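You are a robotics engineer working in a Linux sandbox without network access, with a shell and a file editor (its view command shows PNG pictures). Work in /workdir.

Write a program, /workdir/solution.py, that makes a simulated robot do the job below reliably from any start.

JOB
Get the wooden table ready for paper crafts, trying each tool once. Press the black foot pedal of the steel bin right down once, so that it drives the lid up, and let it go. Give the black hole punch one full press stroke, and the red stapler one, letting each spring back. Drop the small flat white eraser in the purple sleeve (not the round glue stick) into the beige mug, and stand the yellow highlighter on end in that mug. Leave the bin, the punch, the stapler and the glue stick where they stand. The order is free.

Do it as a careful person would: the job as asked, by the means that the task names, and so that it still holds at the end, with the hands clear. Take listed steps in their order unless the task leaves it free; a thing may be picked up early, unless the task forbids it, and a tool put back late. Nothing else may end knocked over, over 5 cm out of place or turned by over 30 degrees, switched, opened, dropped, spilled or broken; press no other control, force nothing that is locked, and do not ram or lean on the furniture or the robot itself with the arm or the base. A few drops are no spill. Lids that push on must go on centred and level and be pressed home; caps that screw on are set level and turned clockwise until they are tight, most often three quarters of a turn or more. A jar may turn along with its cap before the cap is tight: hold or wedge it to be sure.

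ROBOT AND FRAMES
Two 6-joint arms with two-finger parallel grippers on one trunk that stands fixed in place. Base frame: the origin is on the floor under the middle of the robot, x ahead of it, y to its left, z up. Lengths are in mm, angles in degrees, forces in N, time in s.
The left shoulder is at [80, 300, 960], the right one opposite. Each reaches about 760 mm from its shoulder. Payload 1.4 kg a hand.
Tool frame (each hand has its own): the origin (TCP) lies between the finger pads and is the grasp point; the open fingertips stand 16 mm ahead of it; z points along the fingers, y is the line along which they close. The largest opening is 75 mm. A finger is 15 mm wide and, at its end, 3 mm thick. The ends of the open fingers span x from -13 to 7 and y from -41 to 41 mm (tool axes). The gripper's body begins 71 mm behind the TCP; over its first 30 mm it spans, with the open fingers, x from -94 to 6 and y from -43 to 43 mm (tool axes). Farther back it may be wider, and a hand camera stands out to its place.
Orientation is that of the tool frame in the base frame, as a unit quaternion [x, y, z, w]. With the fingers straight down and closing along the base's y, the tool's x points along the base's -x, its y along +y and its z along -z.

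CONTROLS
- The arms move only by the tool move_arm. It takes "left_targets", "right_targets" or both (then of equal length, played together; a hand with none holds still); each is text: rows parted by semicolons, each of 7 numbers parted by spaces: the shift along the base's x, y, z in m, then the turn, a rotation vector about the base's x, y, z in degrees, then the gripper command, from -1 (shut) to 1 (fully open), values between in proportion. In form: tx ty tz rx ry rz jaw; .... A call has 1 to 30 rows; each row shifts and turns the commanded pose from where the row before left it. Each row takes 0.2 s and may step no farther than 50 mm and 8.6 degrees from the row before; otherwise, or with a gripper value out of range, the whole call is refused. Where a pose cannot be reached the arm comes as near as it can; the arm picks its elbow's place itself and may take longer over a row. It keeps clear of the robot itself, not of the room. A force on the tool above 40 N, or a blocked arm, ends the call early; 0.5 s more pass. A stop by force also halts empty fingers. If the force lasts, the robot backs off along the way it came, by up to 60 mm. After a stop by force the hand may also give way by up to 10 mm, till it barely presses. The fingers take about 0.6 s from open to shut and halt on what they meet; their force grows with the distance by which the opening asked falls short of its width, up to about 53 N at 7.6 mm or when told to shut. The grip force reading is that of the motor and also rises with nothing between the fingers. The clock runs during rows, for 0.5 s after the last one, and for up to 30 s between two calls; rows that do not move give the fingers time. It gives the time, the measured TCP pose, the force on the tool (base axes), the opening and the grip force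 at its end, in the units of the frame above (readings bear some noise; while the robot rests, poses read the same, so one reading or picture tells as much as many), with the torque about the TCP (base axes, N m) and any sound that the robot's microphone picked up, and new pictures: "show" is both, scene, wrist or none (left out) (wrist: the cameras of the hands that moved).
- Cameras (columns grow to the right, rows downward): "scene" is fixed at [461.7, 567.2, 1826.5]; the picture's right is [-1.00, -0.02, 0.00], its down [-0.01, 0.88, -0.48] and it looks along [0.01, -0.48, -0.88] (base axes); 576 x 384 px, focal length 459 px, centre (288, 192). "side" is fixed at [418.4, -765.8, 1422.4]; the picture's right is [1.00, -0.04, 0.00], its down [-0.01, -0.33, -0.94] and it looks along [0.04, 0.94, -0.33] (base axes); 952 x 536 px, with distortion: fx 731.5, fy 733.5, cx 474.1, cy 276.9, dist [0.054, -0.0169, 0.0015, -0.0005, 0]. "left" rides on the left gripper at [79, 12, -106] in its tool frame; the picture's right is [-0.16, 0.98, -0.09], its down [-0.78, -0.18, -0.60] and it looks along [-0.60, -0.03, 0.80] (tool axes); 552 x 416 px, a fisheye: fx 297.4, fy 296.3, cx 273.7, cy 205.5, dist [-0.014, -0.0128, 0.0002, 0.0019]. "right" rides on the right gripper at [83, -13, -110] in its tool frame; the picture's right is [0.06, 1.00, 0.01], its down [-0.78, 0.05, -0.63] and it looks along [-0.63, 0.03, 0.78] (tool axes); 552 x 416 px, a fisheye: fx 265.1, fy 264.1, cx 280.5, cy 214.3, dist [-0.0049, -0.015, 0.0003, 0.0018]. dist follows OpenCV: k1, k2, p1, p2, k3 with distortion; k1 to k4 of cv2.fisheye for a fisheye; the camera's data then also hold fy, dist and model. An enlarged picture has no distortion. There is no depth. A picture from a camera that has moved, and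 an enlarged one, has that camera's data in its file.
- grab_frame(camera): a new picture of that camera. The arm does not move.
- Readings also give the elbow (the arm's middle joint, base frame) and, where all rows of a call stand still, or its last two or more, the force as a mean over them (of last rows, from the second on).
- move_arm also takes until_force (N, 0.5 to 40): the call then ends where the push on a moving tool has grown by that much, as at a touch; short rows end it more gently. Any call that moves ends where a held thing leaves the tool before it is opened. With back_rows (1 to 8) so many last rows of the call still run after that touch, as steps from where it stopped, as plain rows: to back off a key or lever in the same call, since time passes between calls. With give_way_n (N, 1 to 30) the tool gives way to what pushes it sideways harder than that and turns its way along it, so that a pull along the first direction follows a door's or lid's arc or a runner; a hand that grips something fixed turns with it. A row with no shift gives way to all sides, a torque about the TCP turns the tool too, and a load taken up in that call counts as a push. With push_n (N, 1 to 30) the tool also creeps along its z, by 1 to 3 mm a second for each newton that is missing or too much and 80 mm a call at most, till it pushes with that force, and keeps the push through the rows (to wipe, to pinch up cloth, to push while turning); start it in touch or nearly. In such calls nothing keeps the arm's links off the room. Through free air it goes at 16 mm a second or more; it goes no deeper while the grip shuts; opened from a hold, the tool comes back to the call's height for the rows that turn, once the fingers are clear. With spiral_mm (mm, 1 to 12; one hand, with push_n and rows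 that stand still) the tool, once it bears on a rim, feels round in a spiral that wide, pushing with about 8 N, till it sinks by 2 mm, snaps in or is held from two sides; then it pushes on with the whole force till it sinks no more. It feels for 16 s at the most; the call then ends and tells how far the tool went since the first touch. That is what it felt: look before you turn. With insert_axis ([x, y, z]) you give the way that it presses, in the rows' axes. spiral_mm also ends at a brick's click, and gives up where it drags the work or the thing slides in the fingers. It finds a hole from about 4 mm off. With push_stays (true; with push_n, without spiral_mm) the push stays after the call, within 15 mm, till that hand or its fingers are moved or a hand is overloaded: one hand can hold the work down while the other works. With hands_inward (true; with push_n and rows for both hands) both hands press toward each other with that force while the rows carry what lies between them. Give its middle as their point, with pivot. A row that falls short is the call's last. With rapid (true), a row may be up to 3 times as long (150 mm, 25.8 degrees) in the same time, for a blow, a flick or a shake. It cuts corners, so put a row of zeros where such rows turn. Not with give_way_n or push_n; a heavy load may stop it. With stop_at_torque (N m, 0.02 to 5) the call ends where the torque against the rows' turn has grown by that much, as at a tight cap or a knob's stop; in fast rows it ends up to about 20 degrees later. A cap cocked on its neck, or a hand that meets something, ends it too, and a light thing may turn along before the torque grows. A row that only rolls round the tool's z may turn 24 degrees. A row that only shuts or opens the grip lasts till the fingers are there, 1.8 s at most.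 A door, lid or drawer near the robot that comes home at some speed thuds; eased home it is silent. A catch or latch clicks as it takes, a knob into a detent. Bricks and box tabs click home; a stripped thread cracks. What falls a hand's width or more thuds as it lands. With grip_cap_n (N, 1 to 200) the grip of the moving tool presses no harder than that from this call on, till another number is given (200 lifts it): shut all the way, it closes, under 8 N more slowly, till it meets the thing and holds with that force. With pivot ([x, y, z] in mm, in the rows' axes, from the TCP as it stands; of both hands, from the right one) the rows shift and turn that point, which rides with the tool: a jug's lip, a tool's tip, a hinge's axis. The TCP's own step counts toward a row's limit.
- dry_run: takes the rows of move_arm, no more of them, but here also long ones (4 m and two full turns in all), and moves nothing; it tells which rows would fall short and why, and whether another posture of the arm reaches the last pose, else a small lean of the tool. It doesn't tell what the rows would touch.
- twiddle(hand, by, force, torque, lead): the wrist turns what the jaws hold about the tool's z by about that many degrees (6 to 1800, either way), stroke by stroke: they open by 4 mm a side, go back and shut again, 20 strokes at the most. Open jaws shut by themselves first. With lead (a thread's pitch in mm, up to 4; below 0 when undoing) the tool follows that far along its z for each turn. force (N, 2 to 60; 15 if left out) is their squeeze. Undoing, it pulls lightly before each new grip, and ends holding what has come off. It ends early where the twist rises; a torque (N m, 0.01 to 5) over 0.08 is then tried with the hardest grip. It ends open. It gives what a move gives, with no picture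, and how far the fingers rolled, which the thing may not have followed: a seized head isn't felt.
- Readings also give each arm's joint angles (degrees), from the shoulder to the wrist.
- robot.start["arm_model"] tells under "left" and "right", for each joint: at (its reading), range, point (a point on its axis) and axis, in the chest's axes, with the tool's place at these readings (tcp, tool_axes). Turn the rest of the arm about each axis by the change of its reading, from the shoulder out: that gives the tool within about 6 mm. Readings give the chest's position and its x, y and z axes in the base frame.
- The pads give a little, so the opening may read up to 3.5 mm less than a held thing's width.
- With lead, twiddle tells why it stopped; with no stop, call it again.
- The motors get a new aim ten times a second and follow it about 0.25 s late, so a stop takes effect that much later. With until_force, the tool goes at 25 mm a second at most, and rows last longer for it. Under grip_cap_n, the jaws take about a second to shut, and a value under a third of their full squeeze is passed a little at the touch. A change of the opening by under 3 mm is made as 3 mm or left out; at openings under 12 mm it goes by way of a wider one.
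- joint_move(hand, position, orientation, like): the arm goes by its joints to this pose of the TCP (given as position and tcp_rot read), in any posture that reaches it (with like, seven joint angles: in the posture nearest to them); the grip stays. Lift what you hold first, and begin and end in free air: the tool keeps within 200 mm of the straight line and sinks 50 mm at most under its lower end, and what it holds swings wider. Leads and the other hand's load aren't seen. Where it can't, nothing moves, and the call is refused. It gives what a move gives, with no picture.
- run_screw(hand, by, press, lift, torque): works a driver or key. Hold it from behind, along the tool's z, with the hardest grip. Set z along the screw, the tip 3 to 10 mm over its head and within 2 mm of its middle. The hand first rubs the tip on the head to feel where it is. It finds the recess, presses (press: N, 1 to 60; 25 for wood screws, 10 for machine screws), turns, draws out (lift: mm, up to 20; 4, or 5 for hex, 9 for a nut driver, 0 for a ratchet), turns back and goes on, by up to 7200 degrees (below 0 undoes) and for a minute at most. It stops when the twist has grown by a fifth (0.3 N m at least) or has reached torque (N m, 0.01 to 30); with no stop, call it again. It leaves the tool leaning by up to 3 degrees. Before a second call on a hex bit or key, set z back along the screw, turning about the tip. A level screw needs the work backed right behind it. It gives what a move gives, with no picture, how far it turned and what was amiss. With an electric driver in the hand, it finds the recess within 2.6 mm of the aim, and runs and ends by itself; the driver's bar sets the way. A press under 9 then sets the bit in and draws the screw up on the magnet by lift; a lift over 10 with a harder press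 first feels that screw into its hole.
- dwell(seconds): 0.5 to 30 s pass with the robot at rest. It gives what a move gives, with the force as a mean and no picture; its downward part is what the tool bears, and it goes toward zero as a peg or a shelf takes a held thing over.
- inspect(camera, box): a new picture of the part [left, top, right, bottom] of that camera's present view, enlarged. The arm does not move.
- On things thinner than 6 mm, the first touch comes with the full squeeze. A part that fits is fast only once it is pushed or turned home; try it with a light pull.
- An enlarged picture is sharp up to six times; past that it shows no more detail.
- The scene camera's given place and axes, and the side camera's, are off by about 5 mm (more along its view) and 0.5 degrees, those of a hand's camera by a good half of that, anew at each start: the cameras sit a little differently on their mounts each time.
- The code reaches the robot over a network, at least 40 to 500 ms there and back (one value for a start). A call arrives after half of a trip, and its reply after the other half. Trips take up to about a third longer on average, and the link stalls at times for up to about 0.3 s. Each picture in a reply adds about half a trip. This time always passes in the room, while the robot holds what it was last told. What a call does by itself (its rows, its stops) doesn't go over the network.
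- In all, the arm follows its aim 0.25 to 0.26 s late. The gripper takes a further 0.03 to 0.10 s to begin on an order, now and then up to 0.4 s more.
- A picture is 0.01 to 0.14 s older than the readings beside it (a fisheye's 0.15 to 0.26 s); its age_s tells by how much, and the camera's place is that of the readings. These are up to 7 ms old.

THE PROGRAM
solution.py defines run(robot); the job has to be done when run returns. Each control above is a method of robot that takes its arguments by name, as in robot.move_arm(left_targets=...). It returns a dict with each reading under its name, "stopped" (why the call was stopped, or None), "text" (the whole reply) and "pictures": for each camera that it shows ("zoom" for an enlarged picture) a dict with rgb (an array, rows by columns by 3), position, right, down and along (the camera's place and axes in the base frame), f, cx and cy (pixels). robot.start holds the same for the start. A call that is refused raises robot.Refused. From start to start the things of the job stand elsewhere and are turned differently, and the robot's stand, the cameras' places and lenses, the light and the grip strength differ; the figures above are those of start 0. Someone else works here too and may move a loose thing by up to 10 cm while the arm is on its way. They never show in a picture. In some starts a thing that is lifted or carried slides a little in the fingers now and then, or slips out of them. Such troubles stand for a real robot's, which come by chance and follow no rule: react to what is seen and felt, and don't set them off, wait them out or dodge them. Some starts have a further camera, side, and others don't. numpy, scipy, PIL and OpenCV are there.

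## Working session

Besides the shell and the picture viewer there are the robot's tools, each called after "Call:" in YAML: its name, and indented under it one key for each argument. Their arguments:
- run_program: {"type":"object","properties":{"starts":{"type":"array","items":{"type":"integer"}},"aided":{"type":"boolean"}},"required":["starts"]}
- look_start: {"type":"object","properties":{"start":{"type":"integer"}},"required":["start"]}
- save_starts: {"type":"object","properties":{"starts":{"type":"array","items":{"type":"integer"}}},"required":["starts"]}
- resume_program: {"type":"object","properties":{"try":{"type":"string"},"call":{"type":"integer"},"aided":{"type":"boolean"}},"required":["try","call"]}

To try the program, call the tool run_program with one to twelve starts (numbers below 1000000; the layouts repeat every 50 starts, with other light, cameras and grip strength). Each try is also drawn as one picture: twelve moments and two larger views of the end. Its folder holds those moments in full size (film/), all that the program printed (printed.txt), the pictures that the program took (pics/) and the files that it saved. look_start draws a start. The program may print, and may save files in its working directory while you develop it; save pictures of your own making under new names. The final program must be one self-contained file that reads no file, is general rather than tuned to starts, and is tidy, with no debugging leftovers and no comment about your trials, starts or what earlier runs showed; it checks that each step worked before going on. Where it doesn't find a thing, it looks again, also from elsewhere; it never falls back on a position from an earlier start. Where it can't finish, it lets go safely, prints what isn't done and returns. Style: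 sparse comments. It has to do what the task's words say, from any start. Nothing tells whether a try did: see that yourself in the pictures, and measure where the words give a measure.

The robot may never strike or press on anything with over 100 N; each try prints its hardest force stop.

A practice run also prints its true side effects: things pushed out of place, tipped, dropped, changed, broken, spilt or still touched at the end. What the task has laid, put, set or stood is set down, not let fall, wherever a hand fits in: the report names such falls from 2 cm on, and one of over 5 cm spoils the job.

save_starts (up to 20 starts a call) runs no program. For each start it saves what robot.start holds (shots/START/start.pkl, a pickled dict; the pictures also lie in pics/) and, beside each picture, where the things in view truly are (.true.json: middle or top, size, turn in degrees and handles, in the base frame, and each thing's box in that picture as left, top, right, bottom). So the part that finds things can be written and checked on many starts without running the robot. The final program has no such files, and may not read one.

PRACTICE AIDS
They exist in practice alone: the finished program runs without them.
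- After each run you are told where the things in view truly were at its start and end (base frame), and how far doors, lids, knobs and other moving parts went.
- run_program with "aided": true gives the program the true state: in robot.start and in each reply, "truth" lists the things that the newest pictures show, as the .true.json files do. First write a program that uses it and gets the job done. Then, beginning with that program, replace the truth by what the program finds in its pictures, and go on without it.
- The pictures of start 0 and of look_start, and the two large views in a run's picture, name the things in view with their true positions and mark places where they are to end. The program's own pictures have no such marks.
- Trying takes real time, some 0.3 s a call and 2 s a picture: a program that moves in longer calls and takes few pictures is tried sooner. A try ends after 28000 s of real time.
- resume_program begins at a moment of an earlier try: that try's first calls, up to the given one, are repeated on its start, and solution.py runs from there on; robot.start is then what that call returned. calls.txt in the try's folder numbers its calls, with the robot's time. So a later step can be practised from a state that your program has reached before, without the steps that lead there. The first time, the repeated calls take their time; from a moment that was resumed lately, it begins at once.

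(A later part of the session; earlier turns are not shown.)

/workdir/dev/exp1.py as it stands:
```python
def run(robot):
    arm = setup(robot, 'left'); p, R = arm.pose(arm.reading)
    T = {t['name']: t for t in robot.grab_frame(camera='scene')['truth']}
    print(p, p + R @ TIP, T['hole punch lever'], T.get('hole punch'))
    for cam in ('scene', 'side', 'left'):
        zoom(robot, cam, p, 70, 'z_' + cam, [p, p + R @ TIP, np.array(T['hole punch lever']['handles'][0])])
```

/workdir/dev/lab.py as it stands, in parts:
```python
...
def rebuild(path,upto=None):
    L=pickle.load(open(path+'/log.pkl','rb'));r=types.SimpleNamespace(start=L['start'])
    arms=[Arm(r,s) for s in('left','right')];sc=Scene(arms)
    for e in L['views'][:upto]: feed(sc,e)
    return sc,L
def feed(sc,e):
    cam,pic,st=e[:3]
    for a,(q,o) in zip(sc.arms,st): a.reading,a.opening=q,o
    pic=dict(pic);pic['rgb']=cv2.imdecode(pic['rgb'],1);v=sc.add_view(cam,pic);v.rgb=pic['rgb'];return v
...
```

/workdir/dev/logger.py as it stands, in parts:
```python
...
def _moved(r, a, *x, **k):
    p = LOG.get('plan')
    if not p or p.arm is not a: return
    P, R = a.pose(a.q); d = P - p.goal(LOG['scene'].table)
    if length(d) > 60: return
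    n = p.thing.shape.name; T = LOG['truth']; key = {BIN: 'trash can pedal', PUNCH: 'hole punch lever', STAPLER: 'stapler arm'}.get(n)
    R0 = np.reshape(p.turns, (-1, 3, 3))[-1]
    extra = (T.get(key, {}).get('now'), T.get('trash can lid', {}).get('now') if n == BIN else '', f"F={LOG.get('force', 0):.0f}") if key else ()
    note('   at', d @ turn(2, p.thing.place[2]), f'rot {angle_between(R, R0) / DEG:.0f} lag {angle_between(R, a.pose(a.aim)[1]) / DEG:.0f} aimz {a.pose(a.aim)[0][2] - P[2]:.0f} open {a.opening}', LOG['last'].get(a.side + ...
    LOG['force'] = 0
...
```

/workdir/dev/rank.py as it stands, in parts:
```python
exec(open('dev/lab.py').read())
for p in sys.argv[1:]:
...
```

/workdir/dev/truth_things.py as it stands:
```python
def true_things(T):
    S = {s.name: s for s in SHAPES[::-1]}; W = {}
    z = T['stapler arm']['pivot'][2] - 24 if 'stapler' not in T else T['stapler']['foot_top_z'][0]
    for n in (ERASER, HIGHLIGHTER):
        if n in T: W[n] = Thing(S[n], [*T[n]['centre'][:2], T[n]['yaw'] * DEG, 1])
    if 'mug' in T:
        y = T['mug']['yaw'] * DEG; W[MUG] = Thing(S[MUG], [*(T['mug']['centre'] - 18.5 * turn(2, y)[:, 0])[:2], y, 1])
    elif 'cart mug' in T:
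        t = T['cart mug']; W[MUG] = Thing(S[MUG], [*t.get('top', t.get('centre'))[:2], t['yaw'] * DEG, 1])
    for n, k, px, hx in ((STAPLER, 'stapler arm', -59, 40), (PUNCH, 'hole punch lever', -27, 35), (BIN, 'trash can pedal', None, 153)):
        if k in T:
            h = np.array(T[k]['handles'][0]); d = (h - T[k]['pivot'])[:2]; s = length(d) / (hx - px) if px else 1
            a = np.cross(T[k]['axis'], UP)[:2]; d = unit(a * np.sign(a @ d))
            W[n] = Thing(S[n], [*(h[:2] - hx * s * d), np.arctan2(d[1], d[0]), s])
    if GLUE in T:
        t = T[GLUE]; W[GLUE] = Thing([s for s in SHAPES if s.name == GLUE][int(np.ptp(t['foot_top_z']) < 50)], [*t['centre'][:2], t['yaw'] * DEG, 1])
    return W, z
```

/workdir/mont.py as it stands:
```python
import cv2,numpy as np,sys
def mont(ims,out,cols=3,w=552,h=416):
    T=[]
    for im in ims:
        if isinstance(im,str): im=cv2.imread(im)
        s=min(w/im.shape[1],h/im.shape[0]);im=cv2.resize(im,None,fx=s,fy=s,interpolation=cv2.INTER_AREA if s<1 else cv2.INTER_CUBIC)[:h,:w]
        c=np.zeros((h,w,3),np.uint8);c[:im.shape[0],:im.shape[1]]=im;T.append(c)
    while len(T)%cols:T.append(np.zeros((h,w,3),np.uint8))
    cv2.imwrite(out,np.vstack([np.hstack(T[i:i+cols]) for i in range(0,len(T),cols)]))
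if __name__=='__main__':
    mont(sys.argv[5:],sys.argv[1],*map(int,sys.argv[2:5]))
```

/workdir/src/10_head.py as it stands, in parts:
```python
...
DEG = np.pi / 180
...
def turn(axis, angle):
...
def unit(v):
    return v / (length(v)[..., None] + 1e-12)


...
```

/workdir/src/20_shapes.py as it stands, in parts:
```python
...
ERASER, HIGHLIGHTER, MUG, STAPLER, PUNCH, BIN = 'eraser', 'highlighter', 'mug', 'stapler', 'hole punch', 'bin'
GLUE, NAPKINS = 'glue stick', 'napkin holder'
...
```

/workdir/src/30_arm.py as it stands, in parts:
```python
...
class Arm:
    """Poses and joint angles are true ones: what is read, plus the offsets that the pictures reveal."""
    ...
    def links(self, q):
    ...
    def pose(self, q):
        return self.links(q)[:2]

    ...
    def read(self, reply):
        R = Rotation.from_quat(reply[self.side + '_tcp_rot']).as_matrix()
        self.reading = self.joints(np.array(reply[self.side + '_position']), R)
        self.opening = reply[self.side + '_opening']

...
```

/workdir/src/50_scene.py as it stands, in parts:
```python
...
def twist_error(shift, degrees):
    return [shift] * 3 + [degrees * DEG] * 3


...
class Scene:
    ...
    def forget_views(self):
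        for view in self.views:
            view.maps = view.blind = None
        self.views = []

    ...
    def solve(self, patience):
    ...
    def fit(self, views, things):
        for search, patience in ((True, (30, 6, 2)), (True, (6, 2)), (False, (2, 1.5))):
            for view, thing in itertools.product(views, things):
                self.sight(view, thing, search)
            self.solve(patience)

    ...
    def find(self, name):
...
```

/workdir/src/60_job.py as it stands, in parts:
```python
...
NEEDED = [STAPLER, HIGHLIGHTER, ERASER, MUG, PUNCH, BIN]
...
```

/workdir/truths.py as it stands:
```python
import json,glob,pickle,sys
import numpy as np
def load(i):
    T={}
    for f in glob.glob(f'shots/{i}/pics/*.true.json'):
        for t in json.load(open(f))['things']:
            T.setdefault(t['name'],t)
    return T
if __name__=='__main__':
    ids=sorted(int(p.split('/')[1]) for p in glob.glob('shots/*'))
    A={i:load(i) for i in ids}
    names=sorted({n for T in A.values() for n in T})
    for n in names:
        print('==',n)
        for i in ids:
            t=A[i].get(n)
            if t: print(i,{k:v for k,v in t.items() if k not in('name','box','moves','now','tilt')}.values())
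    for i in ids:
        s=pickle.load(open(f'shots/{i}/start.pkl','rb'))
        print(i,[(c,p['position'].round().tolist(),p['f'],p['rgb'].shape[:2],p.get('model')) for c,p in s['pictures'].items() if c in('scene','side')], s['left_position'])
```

View /workdir/view/a.png

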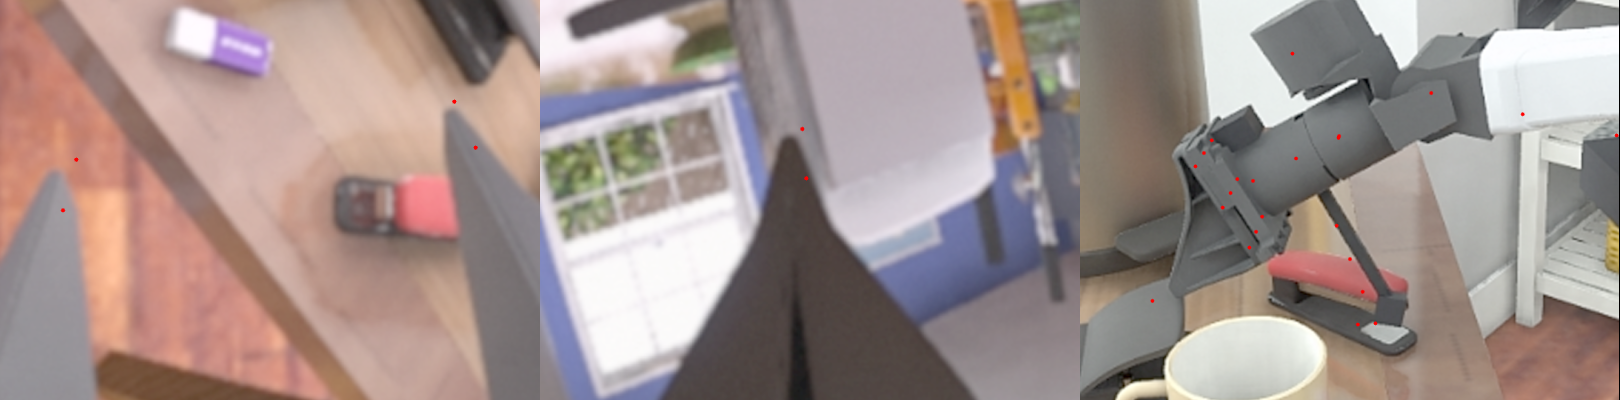

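```bash
cd /workdir; cat > dev/poses.py <<'EOF'
exec(open('dev/lab.py').read())
for path in sys.argv[1:]:
    sc,L=rebuild(path,0);V=L['views'];n=max(i for i,v in enumerate(V) if not v[5])+1
    vs=[feed(sc,e) for e in V[:n]]
    for k in NEEDED+[GLUE]: sc.find(k)
    sc.fit(sc.views,sc.things.values())
    W,z=true_things({**L['truth'],**V[n-1][3]});first=dict(sc.things)
    for k,t in sc.things.items():
        c=t.columns[:2];sc.prior[c]=W[k].place[:2];sc.firmness[c,c]=1/(1.5 if k in(PUNCH,BIN,STAPLER,HIGHLIGHTER) else .6)**2
    sc.prior[0]=z;sc.firmness[0,0]=1/.5**2;sc.solve((30,10,3,2))
    for e in V[n:]:
        if e[4]==0: sc.forget_views()
        for k in list(sc.things):
            if k not in e[5]: del sc.things[k]
        v=feed(sc,e);sc.fit([v],sc.things.values());vs.append(v)
    for v in vs:
        if v.arm: c=v.columns[12:];sc.firmness[c,c]=1/np.square(twist_error(15,3))
    sc.solve((6,3,2,1.5,1.5));out=[]
    for i,v in enumerate(vs):
        if v.arm: out.append(dict(i=i,side=v.arm.side,q=v.reading,mount=v.mount,eye=v.eye,axes=v.axes,cov=v.slopes@sc.covariance[np.ix_(v.columns,v.columns)]@v.slopes.T))
    pickle.dump(out,open(path+'/poses.pkl','wb'));T=L['truth']
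    print(path,len(out),{k[:3]:(round(t.place[3],3),*((t.place-W[k].place)[:2]@turn(2,t.place[2])[:2,:2]).round(1).tolist()) for k,t in first.items()},T['hole punch']['size'],T['stapler']['size'],T['mug']['size'],T['trash can']['size'],flush=True)
EOF
(python3 dev/poses.py runs/011_start{0,1,3,4} runs/010_start2 > /tmp/a.txt &  python3 dev/poses.py runs/011_start{5,6,7,14} > /tmp/b.txt; wait); cat /tmp/a.txt /tmp/b.txt | sed 's/np.float64//g' | tr -d " '"
```

```text
runs/011_start026{sta:((1.042),-0.0,0.8),hig:((0.993),-0.0,0.2),era:((0.981),0.4,-0.1),mug:((1.0),-0.2,0.0),hol:((0.978),0.5,0.8),bin:((1.003),-1.2,0.4),glu:((1.042),-0.3,0.4)}[107.0,98.0,35.0][156.0,40.0,33.0][137.0,100.0,100.0][250.0,250.0,345.0]
runs/011_start121{sta:((0.991),0.2,-0.1),hig:((1.005),-0.2,0.5),era:((0.993),0.0,0.4),mug:((1.0),-0.4,0.2),hol:((1.023),1.0,0.3),bin:((0.995),-0.2,0.1),glu:((1.018),-0.1,0.3)}[112.0,103.0,37.0][150.0,38.0,32.0][137.0,100.0,100.0][250.0,250.0,345.0]
runs/011_start322{sta:((0.956),0.9,-0.4),hig:((1.008),-0.4,-0.2),era:((0.982),0.1,-0.0),mug:((1.0),-0.1,0.3),hol:((0.977),0.7,0.1),bin:((0.996),-0.1,0.0),glu:((0.926),-0.2,-0.1)}[107.0,98.0,35.0][143.0,36.0,31.0][137.0,100.0,100.0][250.0,250.0,345.0]
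runs/011_start428{sta:((1.009),0.1,0.1),hig:((1.011),0.3,-0.0),era:((0.982),0.0,-0.1),mug:((0.998),0.6,0.2),hol:((1.028),1.5,-0.8),bin:((0.995),0.3,-0.5),glu:((0.946),0.2,0.2)}[112.0,103.0,37.0][153.0,39.0,33.0][137.0,100.0,100.0][250.0,250.0,345.0]
runs/010_start216{sta:((1.011),0.1,-0.6),hig:((0.998),-0.5,-0.2),era:((0.982),0.4,0.0),mug:((0.996),0.0,-0.2),hol:((1.049),0.5,-0.3),bin:((0.99),0.0,-0.0),glu:((0.96),-0.2,0.1)}[115.0,105.0,38.0][151.0,38.0,32.0][137.0,100.0,100.0][250.0,250.0,345.0]
runs/011_start523{sta:((0.993),0.3,-0.3),hig:((1.005),-0.6,0.2),era:((0.98),0.4,0.5),mug:((1.0),-0.0,-0.3),hol:((1.009),1.3,0.0),bin:((1.0),-0.4,1.1),glu:((0.916),0.2,-0.0)}[111.0,101.0,37.0][149.0,38.0,32.0][137.0,100.0,100.0][250.0,250.0,345.0]
runs/011_start625{sta:((0.972),0.1,-0.3),hig:((0.996),-0.3,-0.1),era:((0.979),0.1,-0.4),mug:((0.997),0.1,-0.1),hol:((1.032),0.5,-0.7),bin:((0.991),-0.2,0.4),glu:((0.993),-0.1,-0.0)}[114.0,104.0,38.0][147.0,37.0,31.0][137.0,100.0,100.0][250.0,250.0,345.0]
runs/011_start724{sta:((1.032),0.5,-0.1),hig:((0.988),-0.3,0.2),era:((0.983),0.6,0.3),mug:((0.998),0.0,0.3),hol:((1.034),1.4,-0.4),bin:((0.994),2.1,1.0),glu:((0.997),-0.1,0.0)}[114.0,104.0,38.0][154.0,39.0,33.0][137.0,100.0,100.0][250.0,250.0,345.0]
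runs/011_start1426{sta:((0.977),0.4,-0.4),hig:((0.993),-0.1,0.7),era:((0.979),0.5,0.1),mug:((0.999),0.7,-0.5),hol:((0.981),0.3,-0.3),bin:((0.997),0.3,0.5),glu:((0.97),0.0,0.2)}[108.0,98.0,36.0][147.0,37.0,31.0][137.0,100.0,100.0][250.0,250.0,345.0]
```

```bash
cd /workdir; cat > dev/regress.py <<'EOF'
exec(open('dev/lab.py').read())
from scipy.optimize import minimize
D=[]
def torque(arm,q):
    def h(q):
        p,R,fa=arm.links(q);return (p+R@[-35,0,-110])[2]*.9+fa[0][2]*.4+fa[1][2]*.8+fa[5][2]*1.3
    return np.array([(h(q+1e-4*e)-h(q))/1e-4 for e in np.eye(6)])*-9.81/1000
for f in sorted(glob.glob('runs/*/poses.pkl')):
    P=pickle.load(open(f,'rb'));st=pickle.load(open(f'shots/{f.split("start")[1].split("/")[0]}/start.pkl','rb'))
    for s in('left','right'):
        arm=Arm(types.SimpleNamespace(start=st),s);y=[];C=[];B={};I=[]
        for v in P:
            if v['side']!=s or np.trace(v['cov'][:3,:3])>40: continue
            q=v['q'];p,R=arm.pose(q+1e-5*np.eye(7,6));eyes=p+R@v['mount'][0];ax=R[-1]@v['mount'][1]
            J=np.c_[eyes[:6]-eyes[-1],Rotation.from_matrix(R[:6]@R[-1].T).as_rotvec()].T/1e-5
            y.append(np.r_[v['eye']-eyes[-1],Rotation.from_matrix(v['axes']@ax.T).as_rotvec()]);C.append(v['cov']);t=torque(arm,q);Z=np.zeros((3,3));I.append((v['i'],q))
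            fa=arm.links(q)[2];lk=np.array([unit(fa[5]-arm.root),unit(fa[1]-fa[5]),R[-1][:,2]]).T
            b=dict(off=J*DEG,mount=np.r_[ax[:,:2],Z[:,:2]],along=np.r_[ax[:,2:],Z[:,2:]],mrot=np.r_[Z,ax]*DEG,root=np.eye(6,3),tilt=np.r_[np.cross(np.eye(3),eyes[-1]-arm.root).T,np.eye(3)][:,:2]*DEG,links=np.r_[lk,Z],
                   sag=(J*t*[1,1,1,8,8,8])*DEG/10,lash=J*np.tanh(t/[1,1,1,.1,.1,.05])*DEG)
            for k in b: B.setdefault(k,[]).append(b[k])
        if y: D.append((f,s,np.concatenate(y),block_diag(*C),{k:np.vstack(b) for k,b in B.items()},I))
def nll(sig,show=False):
    tot=0
    for f,s,y,C,B,I in D:
        N=C+np.diag(np.tile([sig['p']**2]*3+[(sig['r']*DEG)**2]*3,len(y)//6));K=N+sum(sig[k]**2*B[k]@B[k].T for k in B if k in sig)
        a=np.linalg.solve(K,y);tot+=y@a+np.linalg.slogdet(K)[1]
        if show: print(f[5:16],s[0],len(y)//6,*[f'{k}{sig[k]**2*B[k].T@a}' for k in show])
        if show and '14' in f and s=='left':
            for (i,q),r in zip(I,(N@a).reshape(-1,6)): print('     ',i,(q/DEG).round(),r[:3],r[3:]/DEG)
    return tot/2
base=['p','r','off','mount','along','mrot']
for extra in ([],['root'],['links'],['sag'],['lash'],['root','tilt','links','sag','lash']):
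    ks=base+extra;r=minimize(lambda x:nll(dict(zip(ks,np.exp(x)))),np.zeros(len(ks))-.5,method='L-BFGS-B',bounds=[(-4,3)]*len(ks));sig=dict(zip(ks,np.exp(r.x)))
    print(round(r.fun,1),{k:round(float(v),2) for k,v in sig.items()})
nll(sig,['off','root','sag','lash','mount','along'])
EOF
python3 dev/regress.py | tr -s ' '
```

```text
-1618.4 {'p': 2.1, 'r': 0.14, 'off': 1.67, 'mount': 2.45, 'along': 3.27, 'mrot': 0.23}
-1836.8 {'p': 1.03, 'r': 0.14, 'off': 1.36, 'mount': 2.38, 'along': 3.63, 'mrot': 0.22, 'root': 4.9}
-1695.8 {'p': 1.67, 'r': 0.14, 'off': 1.41, 'mount': 2.34, 'along': 1.79, 'mrot': 0.22, 'links': 3.41}
-1684.6 {'p': 1.66, 'r': 0.12, 'off': 1.72, 'mount': 2.45, 'along': 3.56, 'mrot': 0.25, 'sag': 0.66}
-1618.8 {'p': 2.1, 'r': 0.13, 'off': 1.67, 'mount': 2.43, 'along': 3.26, 'mrot': 0.23, 'lash': 0.07}
-1927.6 {'p': 0.97, 'r': 0.05, 'off': 1.31, 'mount': 2.25, 'along': 3.21, 'mrot': 0.21, 'root': 4.95, 'tilt': 0.47, 'links': 0.9, 'sag': 0.46, 'lash': 0.02}
010_start2/ l 12 off[ 0. -0.1 -0. 2. 0.2 1.5] root[ 7.2 -1.9 -3.7] sag[ 0. 0.3 0.1 0.4 -0.1 -0. ] lash[ 0. -0. -0. 0. 0. -0.] mount[2.7 3.2] along[-5.6]
010_start2/ r 2 off[ 0.3 0. 0.1 -0.5 -0.3 -1.9] root[ 1.9 1.3 -1.7] sag[ 0. 0. 0. -0.1 -0.1 -0. ] lash[ 0. 0. 0. -0. -0. -0.] mount[ 0.4 -0. ] along[0.9]
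011_start0/ l 20 off[-0.3 0.2 -0.3 2.9 1.6 -2.5] root[11.1 -1. -1.2] sag[0. 0.5 0.1 0.6 0.3 0.1] lash[ 0. 0. -0. 0. 0. 0.] mount[-1.9 1.1] along[-3.7]
011_start0/ r 3 off[-0. 0.8 0. 0.1 -0.4 -0.4] root[ 0.2 -2.3 -0.4] sag[ 0. 0. -0. -0. 0.1 -0. ] lash[ 0. 0. 0. 0. 0. -0.] mount[-0.8 0.7] along[-0.1]
011_start1/ l 11 off[-0. 0.2 0.3 0.4 0.2 1.3] root[ 4.7 -1.2 -3.2] sag[0. 0.1 0.1 0.2 0.1 0. ] lash[ 0. 0. 0. 0. -0. 0.] mount[-1. 2.9] along[-1.8]
011_start1/ r 7 off[ 0.2 -1.1 0.6 -0.3 -0.7 -1.7] root[ 0.2 3.4 -4.8] sag[ 0. 0.5 0.1 0.3 0. -0. ] lash[ 0. 0. 0. -0. 0. -0.] mount[-0.8 0.5] along[4.2]
011_start14 l 16 off[-0.4 -0.6 -0.5 -1.2 0.7 -2.7] root[-6. 0.1 -7.9] sag[ 0. 0.4 0.1 -0.4 -0.2 0. ] lash[ 0. -0. -0. -0. 0. 0.] mount[ 2.9 -1.8] along[-2.1]
 5 [-47. -20. 110. 55. 37. 85.] [-1.5 -1.5 0.6] [ 0.2 -0.2 0.1]
 6 [-18. -34. 123. 50. 21. 90.] [ 0.2 -3.7 1.5] [ 0.2 0.2 -0. ]
 10 [-29. 48. 47. 27. 12. -0.] [ 5.5 3.2 -1.8] [-0.1 -0.1 -0.2]
 12 [-28. 59. 34. 30. 12. -0.] [ 0.2 -5.2 0.4] [-0.7 0.9 0.5]
 13 [-29. 49. 45. 30. 12. -0.] [0.8 0.7 1. ] [0.6 0. 0.2]
 16 [-29. 61. 31. 31. 12. -0.] [ 0.7 -3.9 -1.5] [-0.7 0.7 0.1]
 20 [-19. 35. 59. 70. -9. 41.] [0.1 0.6 0.8] [ 0.2 -0.2 0.1]
 22 [-20. 37. 71. 55. -10. 41.] [-0.5 0.8 0.3] [ 0.2 -0.2 0.1]
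 23 [-16. 43. 39. 51. -1. 2.] [-1.3 -0.7 1.4] [ 0.2 -0. -0. ]
 27 [-15. 40. 55. 39. -1. 2.] [-1.6 0.3 0.4] [ 0. 0.1 -0.1]
 28 [ 5. 51. 33. 59. -28. -102.] [ 0.4 -0.5 -2.9] [-0.1 0.1 -0.2]
 29 [ -8. 45. 45. 75. 6. -20.] [2.2 4. 1.5] [-0.5 0.4 -0.2]
 31 [ -7. 44. 59. 60. 6. -20.] [-1. 1.5 3.8] [-0.4 0.4 -0.5]
 32 [-31. 24. 66. 82. 23. 88.] [ 0.2 -0.1 0.8] [0. 0.1 0. ]
 42 [-18. 29. 84. 4. 11. 0.] [-0.6 -4.6 -0.6] [ 0.2 -0.2 0.6]
 44 [-33. 38. 53. 79. 35. 113.] [-1.4 1.4 0.7] [0.1 0. 0.1]
011_start14 r 7 off[0.1 0.1 0.3 0.5 0.1 3. ] root[ 0.7 -1.7 -3.8] sag[ 0. 0.2 0. -0. 0.1 0. ] lash[0. 0. 0. 0. 0. 0.] mount[2.5 0.6] along[2.7]
011_start3/ l 16 off[-0.4 -0.1 -0.6 2.9 1.6 0. ] root[10.8 -2.3 -3.7] sag[0. 0.4 0.1 1. 0.3 0. ] lash[ 0. -0. -0. 0. 0. 0.] mount[-2. 1.9] along[-0.7]
011_start3/ r 3 off[-0.4 0.1 -0.2 -1.4 1.8 1.1] root[-5.8 -2.2 -2.3] sag[ 0. -0. 0. -0.1 0.1 0. ] lash[ 0. 0. -0. -0. 0. 0.] mount[0.5 0.9] along[-0.6]
011_start4/ l 11 off[ 0.4 0.8 -0.6 4.2 0.2 3.2] root[11.4 -2.7 -2.3] sag[ 0. -0.2 -0.2 0.4 0.2 0. ] lash[ 0. 0. -0. 0. 0. 0.] mount[ 0.1 -0.7] along[-2.5]
011_start4/ r 12 off[-0.1 -0.3 0.3 -1.7 0.6 -1.4] root[-6. 0.9 -1.5] sag[ 0. 0.5 0.1 -0. 0.3 0. ] lash[ 0. -0. 0. -0. 0. 0.] mount[-0.5 3.6] along[3.8]
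011_start5/ l 15 off[-0.5 -0.4 0.8 -3. 2.5 -0.4] root[-9.2 -3.8 -1.1] sag[ 0. 0.5 0.1 -0.2 0.3 0. ] lash[ 0. -0. 0. -0. 0. 0.] mount[-2.6 0.3] along[-3.4]
011_start5/ r 4 off[-0.1 -0.4 -0.3 -0.1 -1. 1. ] root[-5. 0.3 -0.3] sag[ 0. 0.7 0. -0. 0.2 0. ] lash[ 0. -0. -0. -0. 0. 0.] mount[1.3 1.7] along[-2.4]
011_start6/ l 20 off[-0.1 -0.6 0.7 0.4 1. -1.6] root[ 6.2 -1.7 -3.1] sag[ 0. 0.6 0.2 0. -0.2 -0.1] lash[ 0. -0. 0. 0. -0. -0.] mount[2.6 5.3] along[0.6]
011_start6/ r 2 off[ 0.7 -0.3 0. 0.4 -1.3 -2.6] root[ 2.3 -0.5 1. ] sag[ 0. 0.1 0. -0. 0. 0. ] lash[ 0. -0. 0. 0. 0. 0.] mount[-1.6 -0.6] along[-1.7]
011_start7/ l 13 off[-0.4 0.2 0.2 0.7 0.2 -0.9] root[ 5.4 3.3 -0.5] sag[ 0. 0.1 0.1 0.7 -0.2 -0.1] lash[ 0. 0. 0. 0. -0. -0.] mount[-2.3 -0. ] along[-1.7]
011_start7/ r 7 off[ 0.4 -0.6 -0.1 -1.1 -2. -3.8] root[-7.2 6.7 -2.1] sag[ 0. 0.7 -0. 0.2 -0.1 -0. ] lash[ 0. -0. -0. -0. -0. -0.] mount[-0.5 1.6] along[0.8]
```

```bash
cd /workdir && ls && wc -l src/* dev/* && cat mk.sh && cat src/10_head.py src/20_shapes.py src/30_arm.py
```

```text
cam.py
dev
kin.py
mk.sh
mont.py
pics
runs
shots
solution.py
src
start0
truths.py
view
     75 src/10_head.py
     77 src/20_shapes.py
    200 src/30_arm.py
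    152 src/40_view.py
    306 src/50_scene.py
    207 src/55_plans.py
    333 src/60_job.py
     23 src/70_run.py
     83 dev/ba.py
     21 dev/ba0.pkl
     23 dev/ba1.pkl
     26 dev/ba2.pkl
     35 dev/ba5.pkl
    190 dev/base.py
     24 dev/colstat.py
      4 dev/ed.py
     25 dev/errfit.py
      6 dev/exp1.py
     51 dev/exp2.py
     39 dev/exp3.py
      6 dev/exp4.py
     13 dev/exp_head.py
     20 dev/fake.py
     45 dev/handcheck.py
     50 dev/lab.py
     81 dev/logger.py
   4013 dev/pairs.pkl
     13 dev/pics.py
     22 dev/poses.py
     21 dev/ptest.py
     10 dev/rank.py
     35 dev/regress.py
      7 dev/sec.py
     89 dev/shapes.py
     13 dev/t1.py
     14 dev/t2.py
     12 dev/t3.py
     17 dev/truth_things.py
      7 dev/vtest.py
   6388 total
#!/bin/sh
cd /workdir
if [ "$1" = final ]; then cat src/*.py > solution.py; else cat src/*.py dev/truth_things.py dev/logger.py > solution.py; fi
python3 -c "import solution" && wc -l solution.py
"""Press the pedal, the punch and the stapler, and put the eraser and the highlighter into the mug.

Outlines of simple solid models are matched to all pictures in one least-squares fit, which gives the
things' places, the table's height and the errors of the cameras and joints together. Units: mm, rad, N.
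"""
import itertools
from collections import namedtuple

import cv2
import numpy as np
from scipy.linalg import block_diag
from scipy.spatial import ConvexHull
from scipy.spatial.transform import Rotation

UP = np.array([0., 0., 1.])
DEG = np.pi / 180


class Trouble(Exception):
    """A step did not work."""


def turn(axis, angle):
    angle = np.asarray(angle, float)
    i, j = (axis + 1) % 3, (axis + 2) % 3
    R = np.zeros(angle.shape + (3, 3))
    R[..., axis, axis] = 1
    R[..., i, i] = R[..., j, j] = np.cos(angle)
    R[..., j, i] = np.sin(angle)
    R[..., i, j] = -np.sin(angle)
    return R


def angle_between(A, B):
    return np.arccos(np.clip(((A * B).sum((-1, -2)) - 1) / 2, -1, 1))


def length(v):
    return np.sqrt(np.square(v).sum(-1))


def unit(v):
    return v / (length(v)[..., None] + 1e-12)


def grid(*axes):
    return np.stack(np.meshgrid(*axes, indexing='ij'), -1).reshape(-1, len(axes)).astype(float)


def disc_grid(radius, step):
    axis = step * np.arange(-int(radius / step), int(radius / step) + 1)
    points = grid(axis, axis)
    return points[length(points) <= radius]


class Block(namedtuple('Block', 'x y yaw a b corner top wall bottom', defaults=[0, 0])):
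    """An upright prism with rounded corners, or a tube if it has a wall."""

    def footprint(self):
        return self._replace(top=1e4, wall=0, bottom=0)

    def gap(self, points):
        dx, dy = points[..., 0] - self.x, points[..., 1] - self.y
        u = np.abs(dx * np.cos(self.yaw) + dy * np.sin(self.yaw)) - self.a + self.corner
        v = np.abs(dy * np.cos(self.yaw) - dx * np.sin(self.yaw)) - self.b + self.corner
        side = corner_distance(u, v) - self.corner
        if self.wall:
            side = np.maximum(side, -side - self.wall)
        return corner_distance(side, np.maximum(points[..., 2] - self.top, self.bottom - points[..., 2]))


def corner_distance(u, v):
    return np.sqrt(np.maximum(u, 0) ** 2 + np.maximum(v, 0) ** 2) + np.minimum(np.maximum(u, v), 0)


# Shapes: the origin lies on the table; x points to the handle, the pedal or the free end.

def slab(x0, x1, half, z0, z1, corner=0.):
    arc = np.linspace(0, np.pi / 2, min(10, int(corner / 3) + 1))
    rim = np.c_[(x1 - x0) / 2 - corner * (1 - np.cos(arc)), half - corner * (1 - np.sin(arc))]
    return np.array([((x0 + x1) / 2 + i * x, j * y, z) for x, y in rim for i, j, z in grid((-1, 1), (-1, 1), (z0, z1))])


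def drum(radius, z0, z1):
    return slab(-radius, radius, radius, z0, z1, radius)


def rod(x0, x1, radius, height):
    return drum(radius, x0, x1)[:, ::-1] + height * UP


def mirrored(*corners):
    return np.r_[corners, np.multiply(corners, [1, -1, 1])]


class Part:
    """A convex piece of one colour."""

    def __init__(self, colour, corners, wall=0):
        self.colour, self.corners, self.wall = colour, corners, wall
        self.planes = np.unique(ConvexHull(corners).equations.round(4), axis=0)
        self.middle, self.half = (corners.min(0) + corners.max(0)) / 2, np.ptp(corners, axis=0) / 2
        self.rounding = (self.half[:2].sum() - np.abs(corners - self.middle)[:, :2].sum(1).max()) / (2 - 2 ** .5)


class Shape:
    """The first part is the one that must be seen; the spots are patches of colour to search for."""

    def __init__(self, name, spots, *parts, size_error=.01):
        self.name, self.spots, self.parts, self.size_error = name, spots, parts, size_error
        self.radius = max(length(part.corners[:, :2]).max() for part in parts)


Spot = namedtuple('Spot', 'colour x z width ring slim', defaults=[0, False])
Size = namedtuple('Size', 'length width height')

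ERASER, HIGHLIGHTER, MUG, STAPLER, PUNCH, BIN = 'eraser', 'highlighter', 'mug', 'stapler', 'hole punch', 'bin'
GLUE, NAPKINS = 'glue stick', 'napkin holder'
MUG_RIM, MUG_FLOOR = 100, 5
SIZES = {ERASER: Size(62, 22, 12), HIGHLIGHTER: Size(122, 17, 17)}
SHAPES = [
    Shape(STAPLER, [Spot('red', 0, 46, 50)],
          Part('red', mirrored((67, 9, 44.5), (67, 9, 55.5), (60, 17, 47), (58, 16, 55), (50, 8, 60.5), (10, 18, 52),
                               (10, 10, 59), (-30, 10, 52.5), (-66, 17, 28), (-68, 17, 37), (-71, 8, 41), (-71, 10, 25))),
          Part('dark', slab(-74.5, 73.5, 18, 1, 7, 10)), Part('dark', slab(-68, -40, 11.5, 9, 25)), size_error=.04),
    Shape(HIGHLIGHTER, [Spot('yellow', 4, 9, 42, slim=True)],
          Part('yellow', rod(-52, 60, 8.5, 8.5)), Part('pale', rod(-61, -52, 7.9, 8.5))),
    Shape(ERASER, [Spot('purple', -11, 7, 20)],
          Part('purple', slab(-28.5, 7, 11.2, 0, 12)), Part('cream', slab(7, 31, 10.8, 0, 11.5))),
    Shape(MUG, [Spot('pale', 0, MUG_RIM, 40)],
          Part('pale', drum(49.5, MUG_RIM, MUG_RIM + 1), wall=5), Part('cream', drum(50, 3, MUG_RIM), wall=5),
          Part('cream', slab(75.5, 86, 4.5, 30, 78)), Part('cream', slab(50, 77, 4.5, 78, 85)),
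          Part('cream', slab(50, 77, 4.5, 24, 30))),
    Shape(BIN, [Spot('dark', 0, 12, 9, 124), Spot('dark', 152, 42, 28)],
          Part('dark', slab(126, 174, 46, 35, 44, 12)), Part('dark', drum(124.5, 0, 24)), Part(None, drum(122, 24, 375)),
          Part(None, slab(110, 146, 35, 345, 370))),
    Shape(PUNCH, [Spot('dark', 0, 32, 55)],
          Part('dark', mirrored((44, 48, 62.5), (43, 48.5, 69), (21.5, 51, 62.5), (-5, 50.5, 53), (-32, 48.5, 36.5),
                                (-30.5, 49, 35))),
          Part('dark', slab(-49, 48.5, 53, 1, 15, 8)), Part('dark', slab(-40.5, -10, 47.5, 15, 35)), size_error=.04),
    Shape(GLUE, [Spot('purple', 0, 78, 20)],
          Part('purple', drum(12, 61, 97)), Part('cream', drum(12.5, 0, 58)), size_error=.05),
    Shape(GLUE, [Spot('purple', 30, 12, 20)],
          Part('purple', rod(12, 48, 12, 12.5)), Part('cream', rod(-49, 10, 12.5, 12.5)), size_error=.05),
    Shape(NAPKINS, [Spot('pale', 0, 90, 70)], Part('pale', slab(-80, 80, 27, 0, 178, 9)), size_error=.05),
]


def shape_of(name):
    return next(shape for shape in SHAPES if shape.name == name)


# Arms. The joints are azimuth, shoulder, elbow, and the wrist's pitch, yaw and roll.

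UPPER_ARM, FOREARM, WRIST = 264., np.array([245., 0., 60.]), 74.
WRIST_IN_TOOL = np.array([-44., 0., -166.3])
TOOL_AXES = turn(1, np.pi / 2)
TIP = np.array([0., 0., 16.])
WIDEST = 75
STIFFNESS = np.array([80., 80., 80., 10., 10., 10.]) * 1000
LOWEST = np.array([-140, -60, 22, -88, -88, -118]) * DEG
HIGHEST = np.array([140, 118, 175, 88, 88, 118]) * DEG
PARKED = np.array([0, -35, 120, 55, 0, 0]) * DEG
TRUNK = [Block(0, 0, 0, 130, 410, 0, 910), Block(-60, 0, 0, 60, 60, 60, 2000)]

# The hand as balls (x, y, z, radius) in the tool frame; a finger's y counts from its pad.
FINGER = np.array([(-1, 2, 11, 5), (0, 3, 1, 7), (-11, 3, 0, 7), (-2, 5, -12, 9), (-20, 4, -12, 9), (-3, 8, -25, 11),
                   (-18, 7, -25, 10), (-33, 6, -26, 10), (-5, 13, -39, 14), (-26, 12, -39, 13), (-45, 9, -40, 12),
                   (-7, 18, -55, 17), (-32, 17, -55, 16), (-57, 14, -55, 15), (-80, 12, -68, 14)], float)
PALM = np.r_[grid((-10, -44, -78), (-28, 0, 28), [-76], [17]), grid([-44], [0], (-95, -130, -165), [33])]
FLANKS = mirrored((0, .45, -1))
NOTHING = np.zeros((0, 4))


class Arm:
    """Poses and joint angles are true ones: what is read, plus the offsets that the pictures reveal."""

    def __init__(self, robot, side):
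        self.robot, self.side = robot, side
        self.root = np.array([60., 300. if side == 'left' else -300., 960.])
        self.offsets = np.zeros(6)
        self.load, self.stopped = NOTHING, False
        self.read(robot.start)
        self.command, self.jaws = self.reading, self.opening
        p, R = self.pose(self.reading)
        self.camera = (robot.start['pictures'][side]['position'] - p) @ R
        self.bracket = np.array([(*self.camera + [7, 0, -9] + t * ([-20, 0, -125] - self.camera), radius)
                                 for t, radius in ((0, 17), (.25, 10), (.5, 10), (.75, 10))])

    @property
    def q(self):
        return self.reading + self.offsets

    @property
    def aim(self):
        return self.command + self.offsets

    def links(self, q):
        A = turn(2, q[..., 0])
        shoulder = self.root + 20 * A[..., 0]
        elbow = shoulder + UPPER_ARM * (A @ turn(1, q[..., 1]))[..., 2]
        B = A @ turn(1, q[..., 1] + q[..., 2] - np.pi / 2)
        knuckle = elbow + B @ FOREARM
        C = B @ turn(1, q[..., 3])
        wrist = knuckle + WRIST * C[..., 0]
        R = C @ turn(2, q[..., 4]) @ turn(0, q[..., 5]) @ TOOL_AXES
        return wrist - R @ WRIST_IN_TOOL, R, [wrist + 65 * C[..., 2], *np.linspace(knuckle, elbow, 5)]

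    def pose(self, q):
        return self.links(q)[:2]

    def joints(self, p, R):
        wrist = p + R @ WRIST_IN_TOOL - self.root
        azimuth = np.arctan2(wrist[..., 1], wrist[..., 0])
        M = turn(2, -azimuth) @ R @ TOOL_AXES.T
        pitch = np.arctan2(-M[..., 2, 0], M[..., 0, 0])
        yaw = np.arcsin(np.clip(M[..., 1, 0], -1, 1))
        roll = np.arctan2(-M[..., 1, 2], M[..., 1, 1])
        r = length(wrist[..., :2]) - 20 - WRIST * np.cos(pitch)
        z = wrist[..., 2] + WRIST * np.sin(pitch)
        fore = length(FOREARM)
        bend = np.arccos(np.clip((r * r + z * z - UPPER_ARM ** 2 - fore ** 2) / (2 * UPPER_ARM * fore), -1, 1))
        shoulder = np.arctan2(r, z) - np.arctan2(fore * np.sin(bend), UPPER_ARM + fore * np.cos(bend))
        elbow = bend + np.arctan2(FOREARM[2], FOREARM[0])
        return np.stack([azimuth, shoulder, elbow, pitch - shoulder - elbow + np.pi / 2, yaw, roll], -1)

    def strained(self, q, force):
        """The aim at which the joints' springs press the fingertips with this force."""
        here, beside = (p + R @ TIP for p, R in (self.pose(q[..., None, :] + d * np.eye(6)) for d in (0, 1e-4)))
        return q + (beside - here) / 1e-4 @ force / STIFFNESS

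    def slack(self, q):
        return np.minimum(q - self.offsets - LOWEST, HIGHEST + self.offsets - q).min(-1) / DEG

    def orientations(self, point):
        azimuth = np.arctan2(point[1] - self.root[1], point[0] - self.root[0])
        pitch, yaw, roll = grid(range(0, 101, 5), range(-60, 61, 10), range(-120, 121, 15)).T * DEG
        return turn(2, azimuth) @ turn(1, pitch) @ turn(2, yaw) @ turn(0, roll) @ TOOL_AXES

    def balls(self, q, opening, load=NOTHING):
        finger = FINGER + [0, opening / 2, 0, 0]
        hand = np.r_[finger, finger * [1, -1, 1, 1], PALM, self.bracket, load]
        p, R, forearm = self.links(q)
        centres = np.concatenate([p[..., None, :] + hand[:, :3] @ R.swapaxes(-1, -2), np.stack(forearm, -2)], -2)
        return centres, np.r_[hand[:, 3], [48] * len(forearm)]

    def room(self, q, blocks, opening, load=NOTHING, touched=()):
        """The least gap to the blocks; toward the fingertips, less of a gap to the touched ones is enough."""
        centres, radii = self.balls(q, opening, load)
        grace = np.maximum(20 - length(centres - centres[..., :1, :]) / 6, 0)
        grace[..., len(FINGER):2 * len(FINGER)] = grace[..., :len(FINGER)]
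        gaps = np.full(centres.shape[:-1], np.inf)
        for block, extra in [(block, 0) for block in blocks] + [(block, grace) for block in touched]:
            gaps = np.minimum(gaps, block.gap(centres) + extra)
        return (gaps - radii).min(-1)

    def awkwardness(self, ways, blocks, opening, load=NOTHING, touched=()):
        """A cost for each way (stations by ways by joints), infinite where it is out of reach or too tight."""
        slack = self.slack(ways).min(0)
        cost = 2 * np.maximum(10 - slack, 0) + 3 * np.abs(ways[-1, :, 4:]).sum(1)
        cost[slack < 2] = np.inf
        able = np.isfinite(cost)
        if able.any():
            room = self.room(ways[:, able], blocks, opening, load, touched).min(0)
            cost[able] += np.where(room > 2, np.maximum(20 - room, 0) ** 2 / 4, np.inf)
        return cost

    def read(self, reply):
        R = Rotation.from_quat(reply[self.side + '_tcp_rot']).as_matrix()
        self.reading = self.joints(np.array(reply[self.side + '_position']), R)
        self.opening = reply[self.side + '_opening']

    def rest(self, seconds):
        self.read(self.robot.dwell(seconds=seconds))

    def follow(self, *stations, step=40, **options):
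        """Moves the aim through these joint angles, by at most so many mm a row."""
        commands = [self.command]
        for station in stations:
            way = np.linspace(commands[-1], station - self.offsets, 600)
            p, R = self.pose(way)
            effort = np.maximum(length(np.diff(p, axis=0)) / step, angle_between(R[1:], R[:-1]) / (step * .19 * DEG))
            effort = np.r_[0, np.cumsum(effort + 1e-9)]
            commands += list(way[np.searchsorted(effort, np.linspace(0, effort[-1], int(effort[-1]) + 2)[1:])])
        p, R = self.pose(np.array(commands))
        turns = Rotation.from_matrix(R[1:] @ R[:-1].swapaxes(1, 2)).as_rotvec() / DEG
        rows = [' '.join(f'{v:.6f}' for v in (*shift / 1000, *twist, min(2 * self.jaws / WIDEST - 1, 1)))
                for shift, twist in zip(np.diff(p, axis=0), turns)]
        for first in range(0, len(rows), 30):
            reply = self.robot.move_arm(**{self.side + '_targets': '; '.join(rows[first:first + 30])}, **options)
            self.read(reply)
            self.command = self.reading if reply['stopped'] else commands[min(first + 30, len(rows))]
            if reply['stopped']:
                self.get_clear()
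                raise Trouble(f'the {self.side} arm {reply["stopped"]}')

    def get_clear(self):
        """Rises after a stop and finds its aim again: the lags on the way up and on the way down cancel."""
        if self.stopped:
            return
        self.stopped, lags = True, []
        try:
            for rise in (70, -20):
                self.shift(rise * UP)
                lags.append(self.command - self.reading)
            self.command = self.command - np.mean(lags, 0)
        finally:
            self.stopped = False

    def shift(self, by, step=15):
        p, R = self.pose(self.aim)
        stations = self.joints(np.linspace(p, p + by, int(length(by) / (.9 * step)) + 2)[1:], R)
        self.follow(*np.clip(stations, LOWEST + self.offsets, HIGHEST + self.offsets), step=step)

    def slide_to(self, goal, step=15):
        """Goes straight to the goal, making up for the present lag behind the aim."""
        self.shift(goal - self.pose(self.q)[0], step)

    def sink_to(self, goal, most=10):
        """Goes to a goal below, and aims up to so much deeper while the tool stays above it."""
        self.slide_to(goal, 10)
        for _ in range(3):
            miss = goal - self.pose(self.q)[0]
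            miss = np.clip(miss, [-4, -4, -most], [4, 4, 0])
            if length(miss) < 1.5:
                break
            most += miss[2]
            self.shift(miss, 6)

    def grip(self, opening, **options):
        self.jaws = opening
        self.follow(self.aim, self.aim, **options)

    def travel(self, goal, blocks):
        """Goes through free air, by way of one more posture if the direct way is too tight."""
        start, opening = self.aim, max(self.jaws, self.opening)
        ends = self.room(np.array([start, goal]), blocks, opening, self.load)
        vias = np.random.default_rng(0).normal(size=(1500, 6)) * np.linspace(0, .9, 1500)[:, None] + (start + goal) / 2
        vias = vias[self.slack(vias) >= min(2, self.slack(start), self.slack(goal)) - .01]
        detour = length(vias - start) + length(vias - goal)
        detour += length(self.pose(vias)[0] - self.pose((start + goal) / 2)[0]) / 200
        for margin in (25, 12):
            for batch in np.array_split(vias[np.argsort(detour)], 20):
                ways = np.r_[np.linspace(start, batch, 20), np.linspace(batch, goal, 20)]
                p = self.pose(ways)[0]
                needed = np.minimum(ends[0] - 2 + length(p - p[0]) / 8, ends[1] - 2 + length(p - p[-1]) / 8)
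                free = (self.room(ways, blocks, opening, self.load) >= np.minimum(needed, margin)).all(0)
                if free.any():
                    return self.follow(batch[free.argmax()], goal)
        raise Trouble(f'the {self.side} arm has no free way')
```

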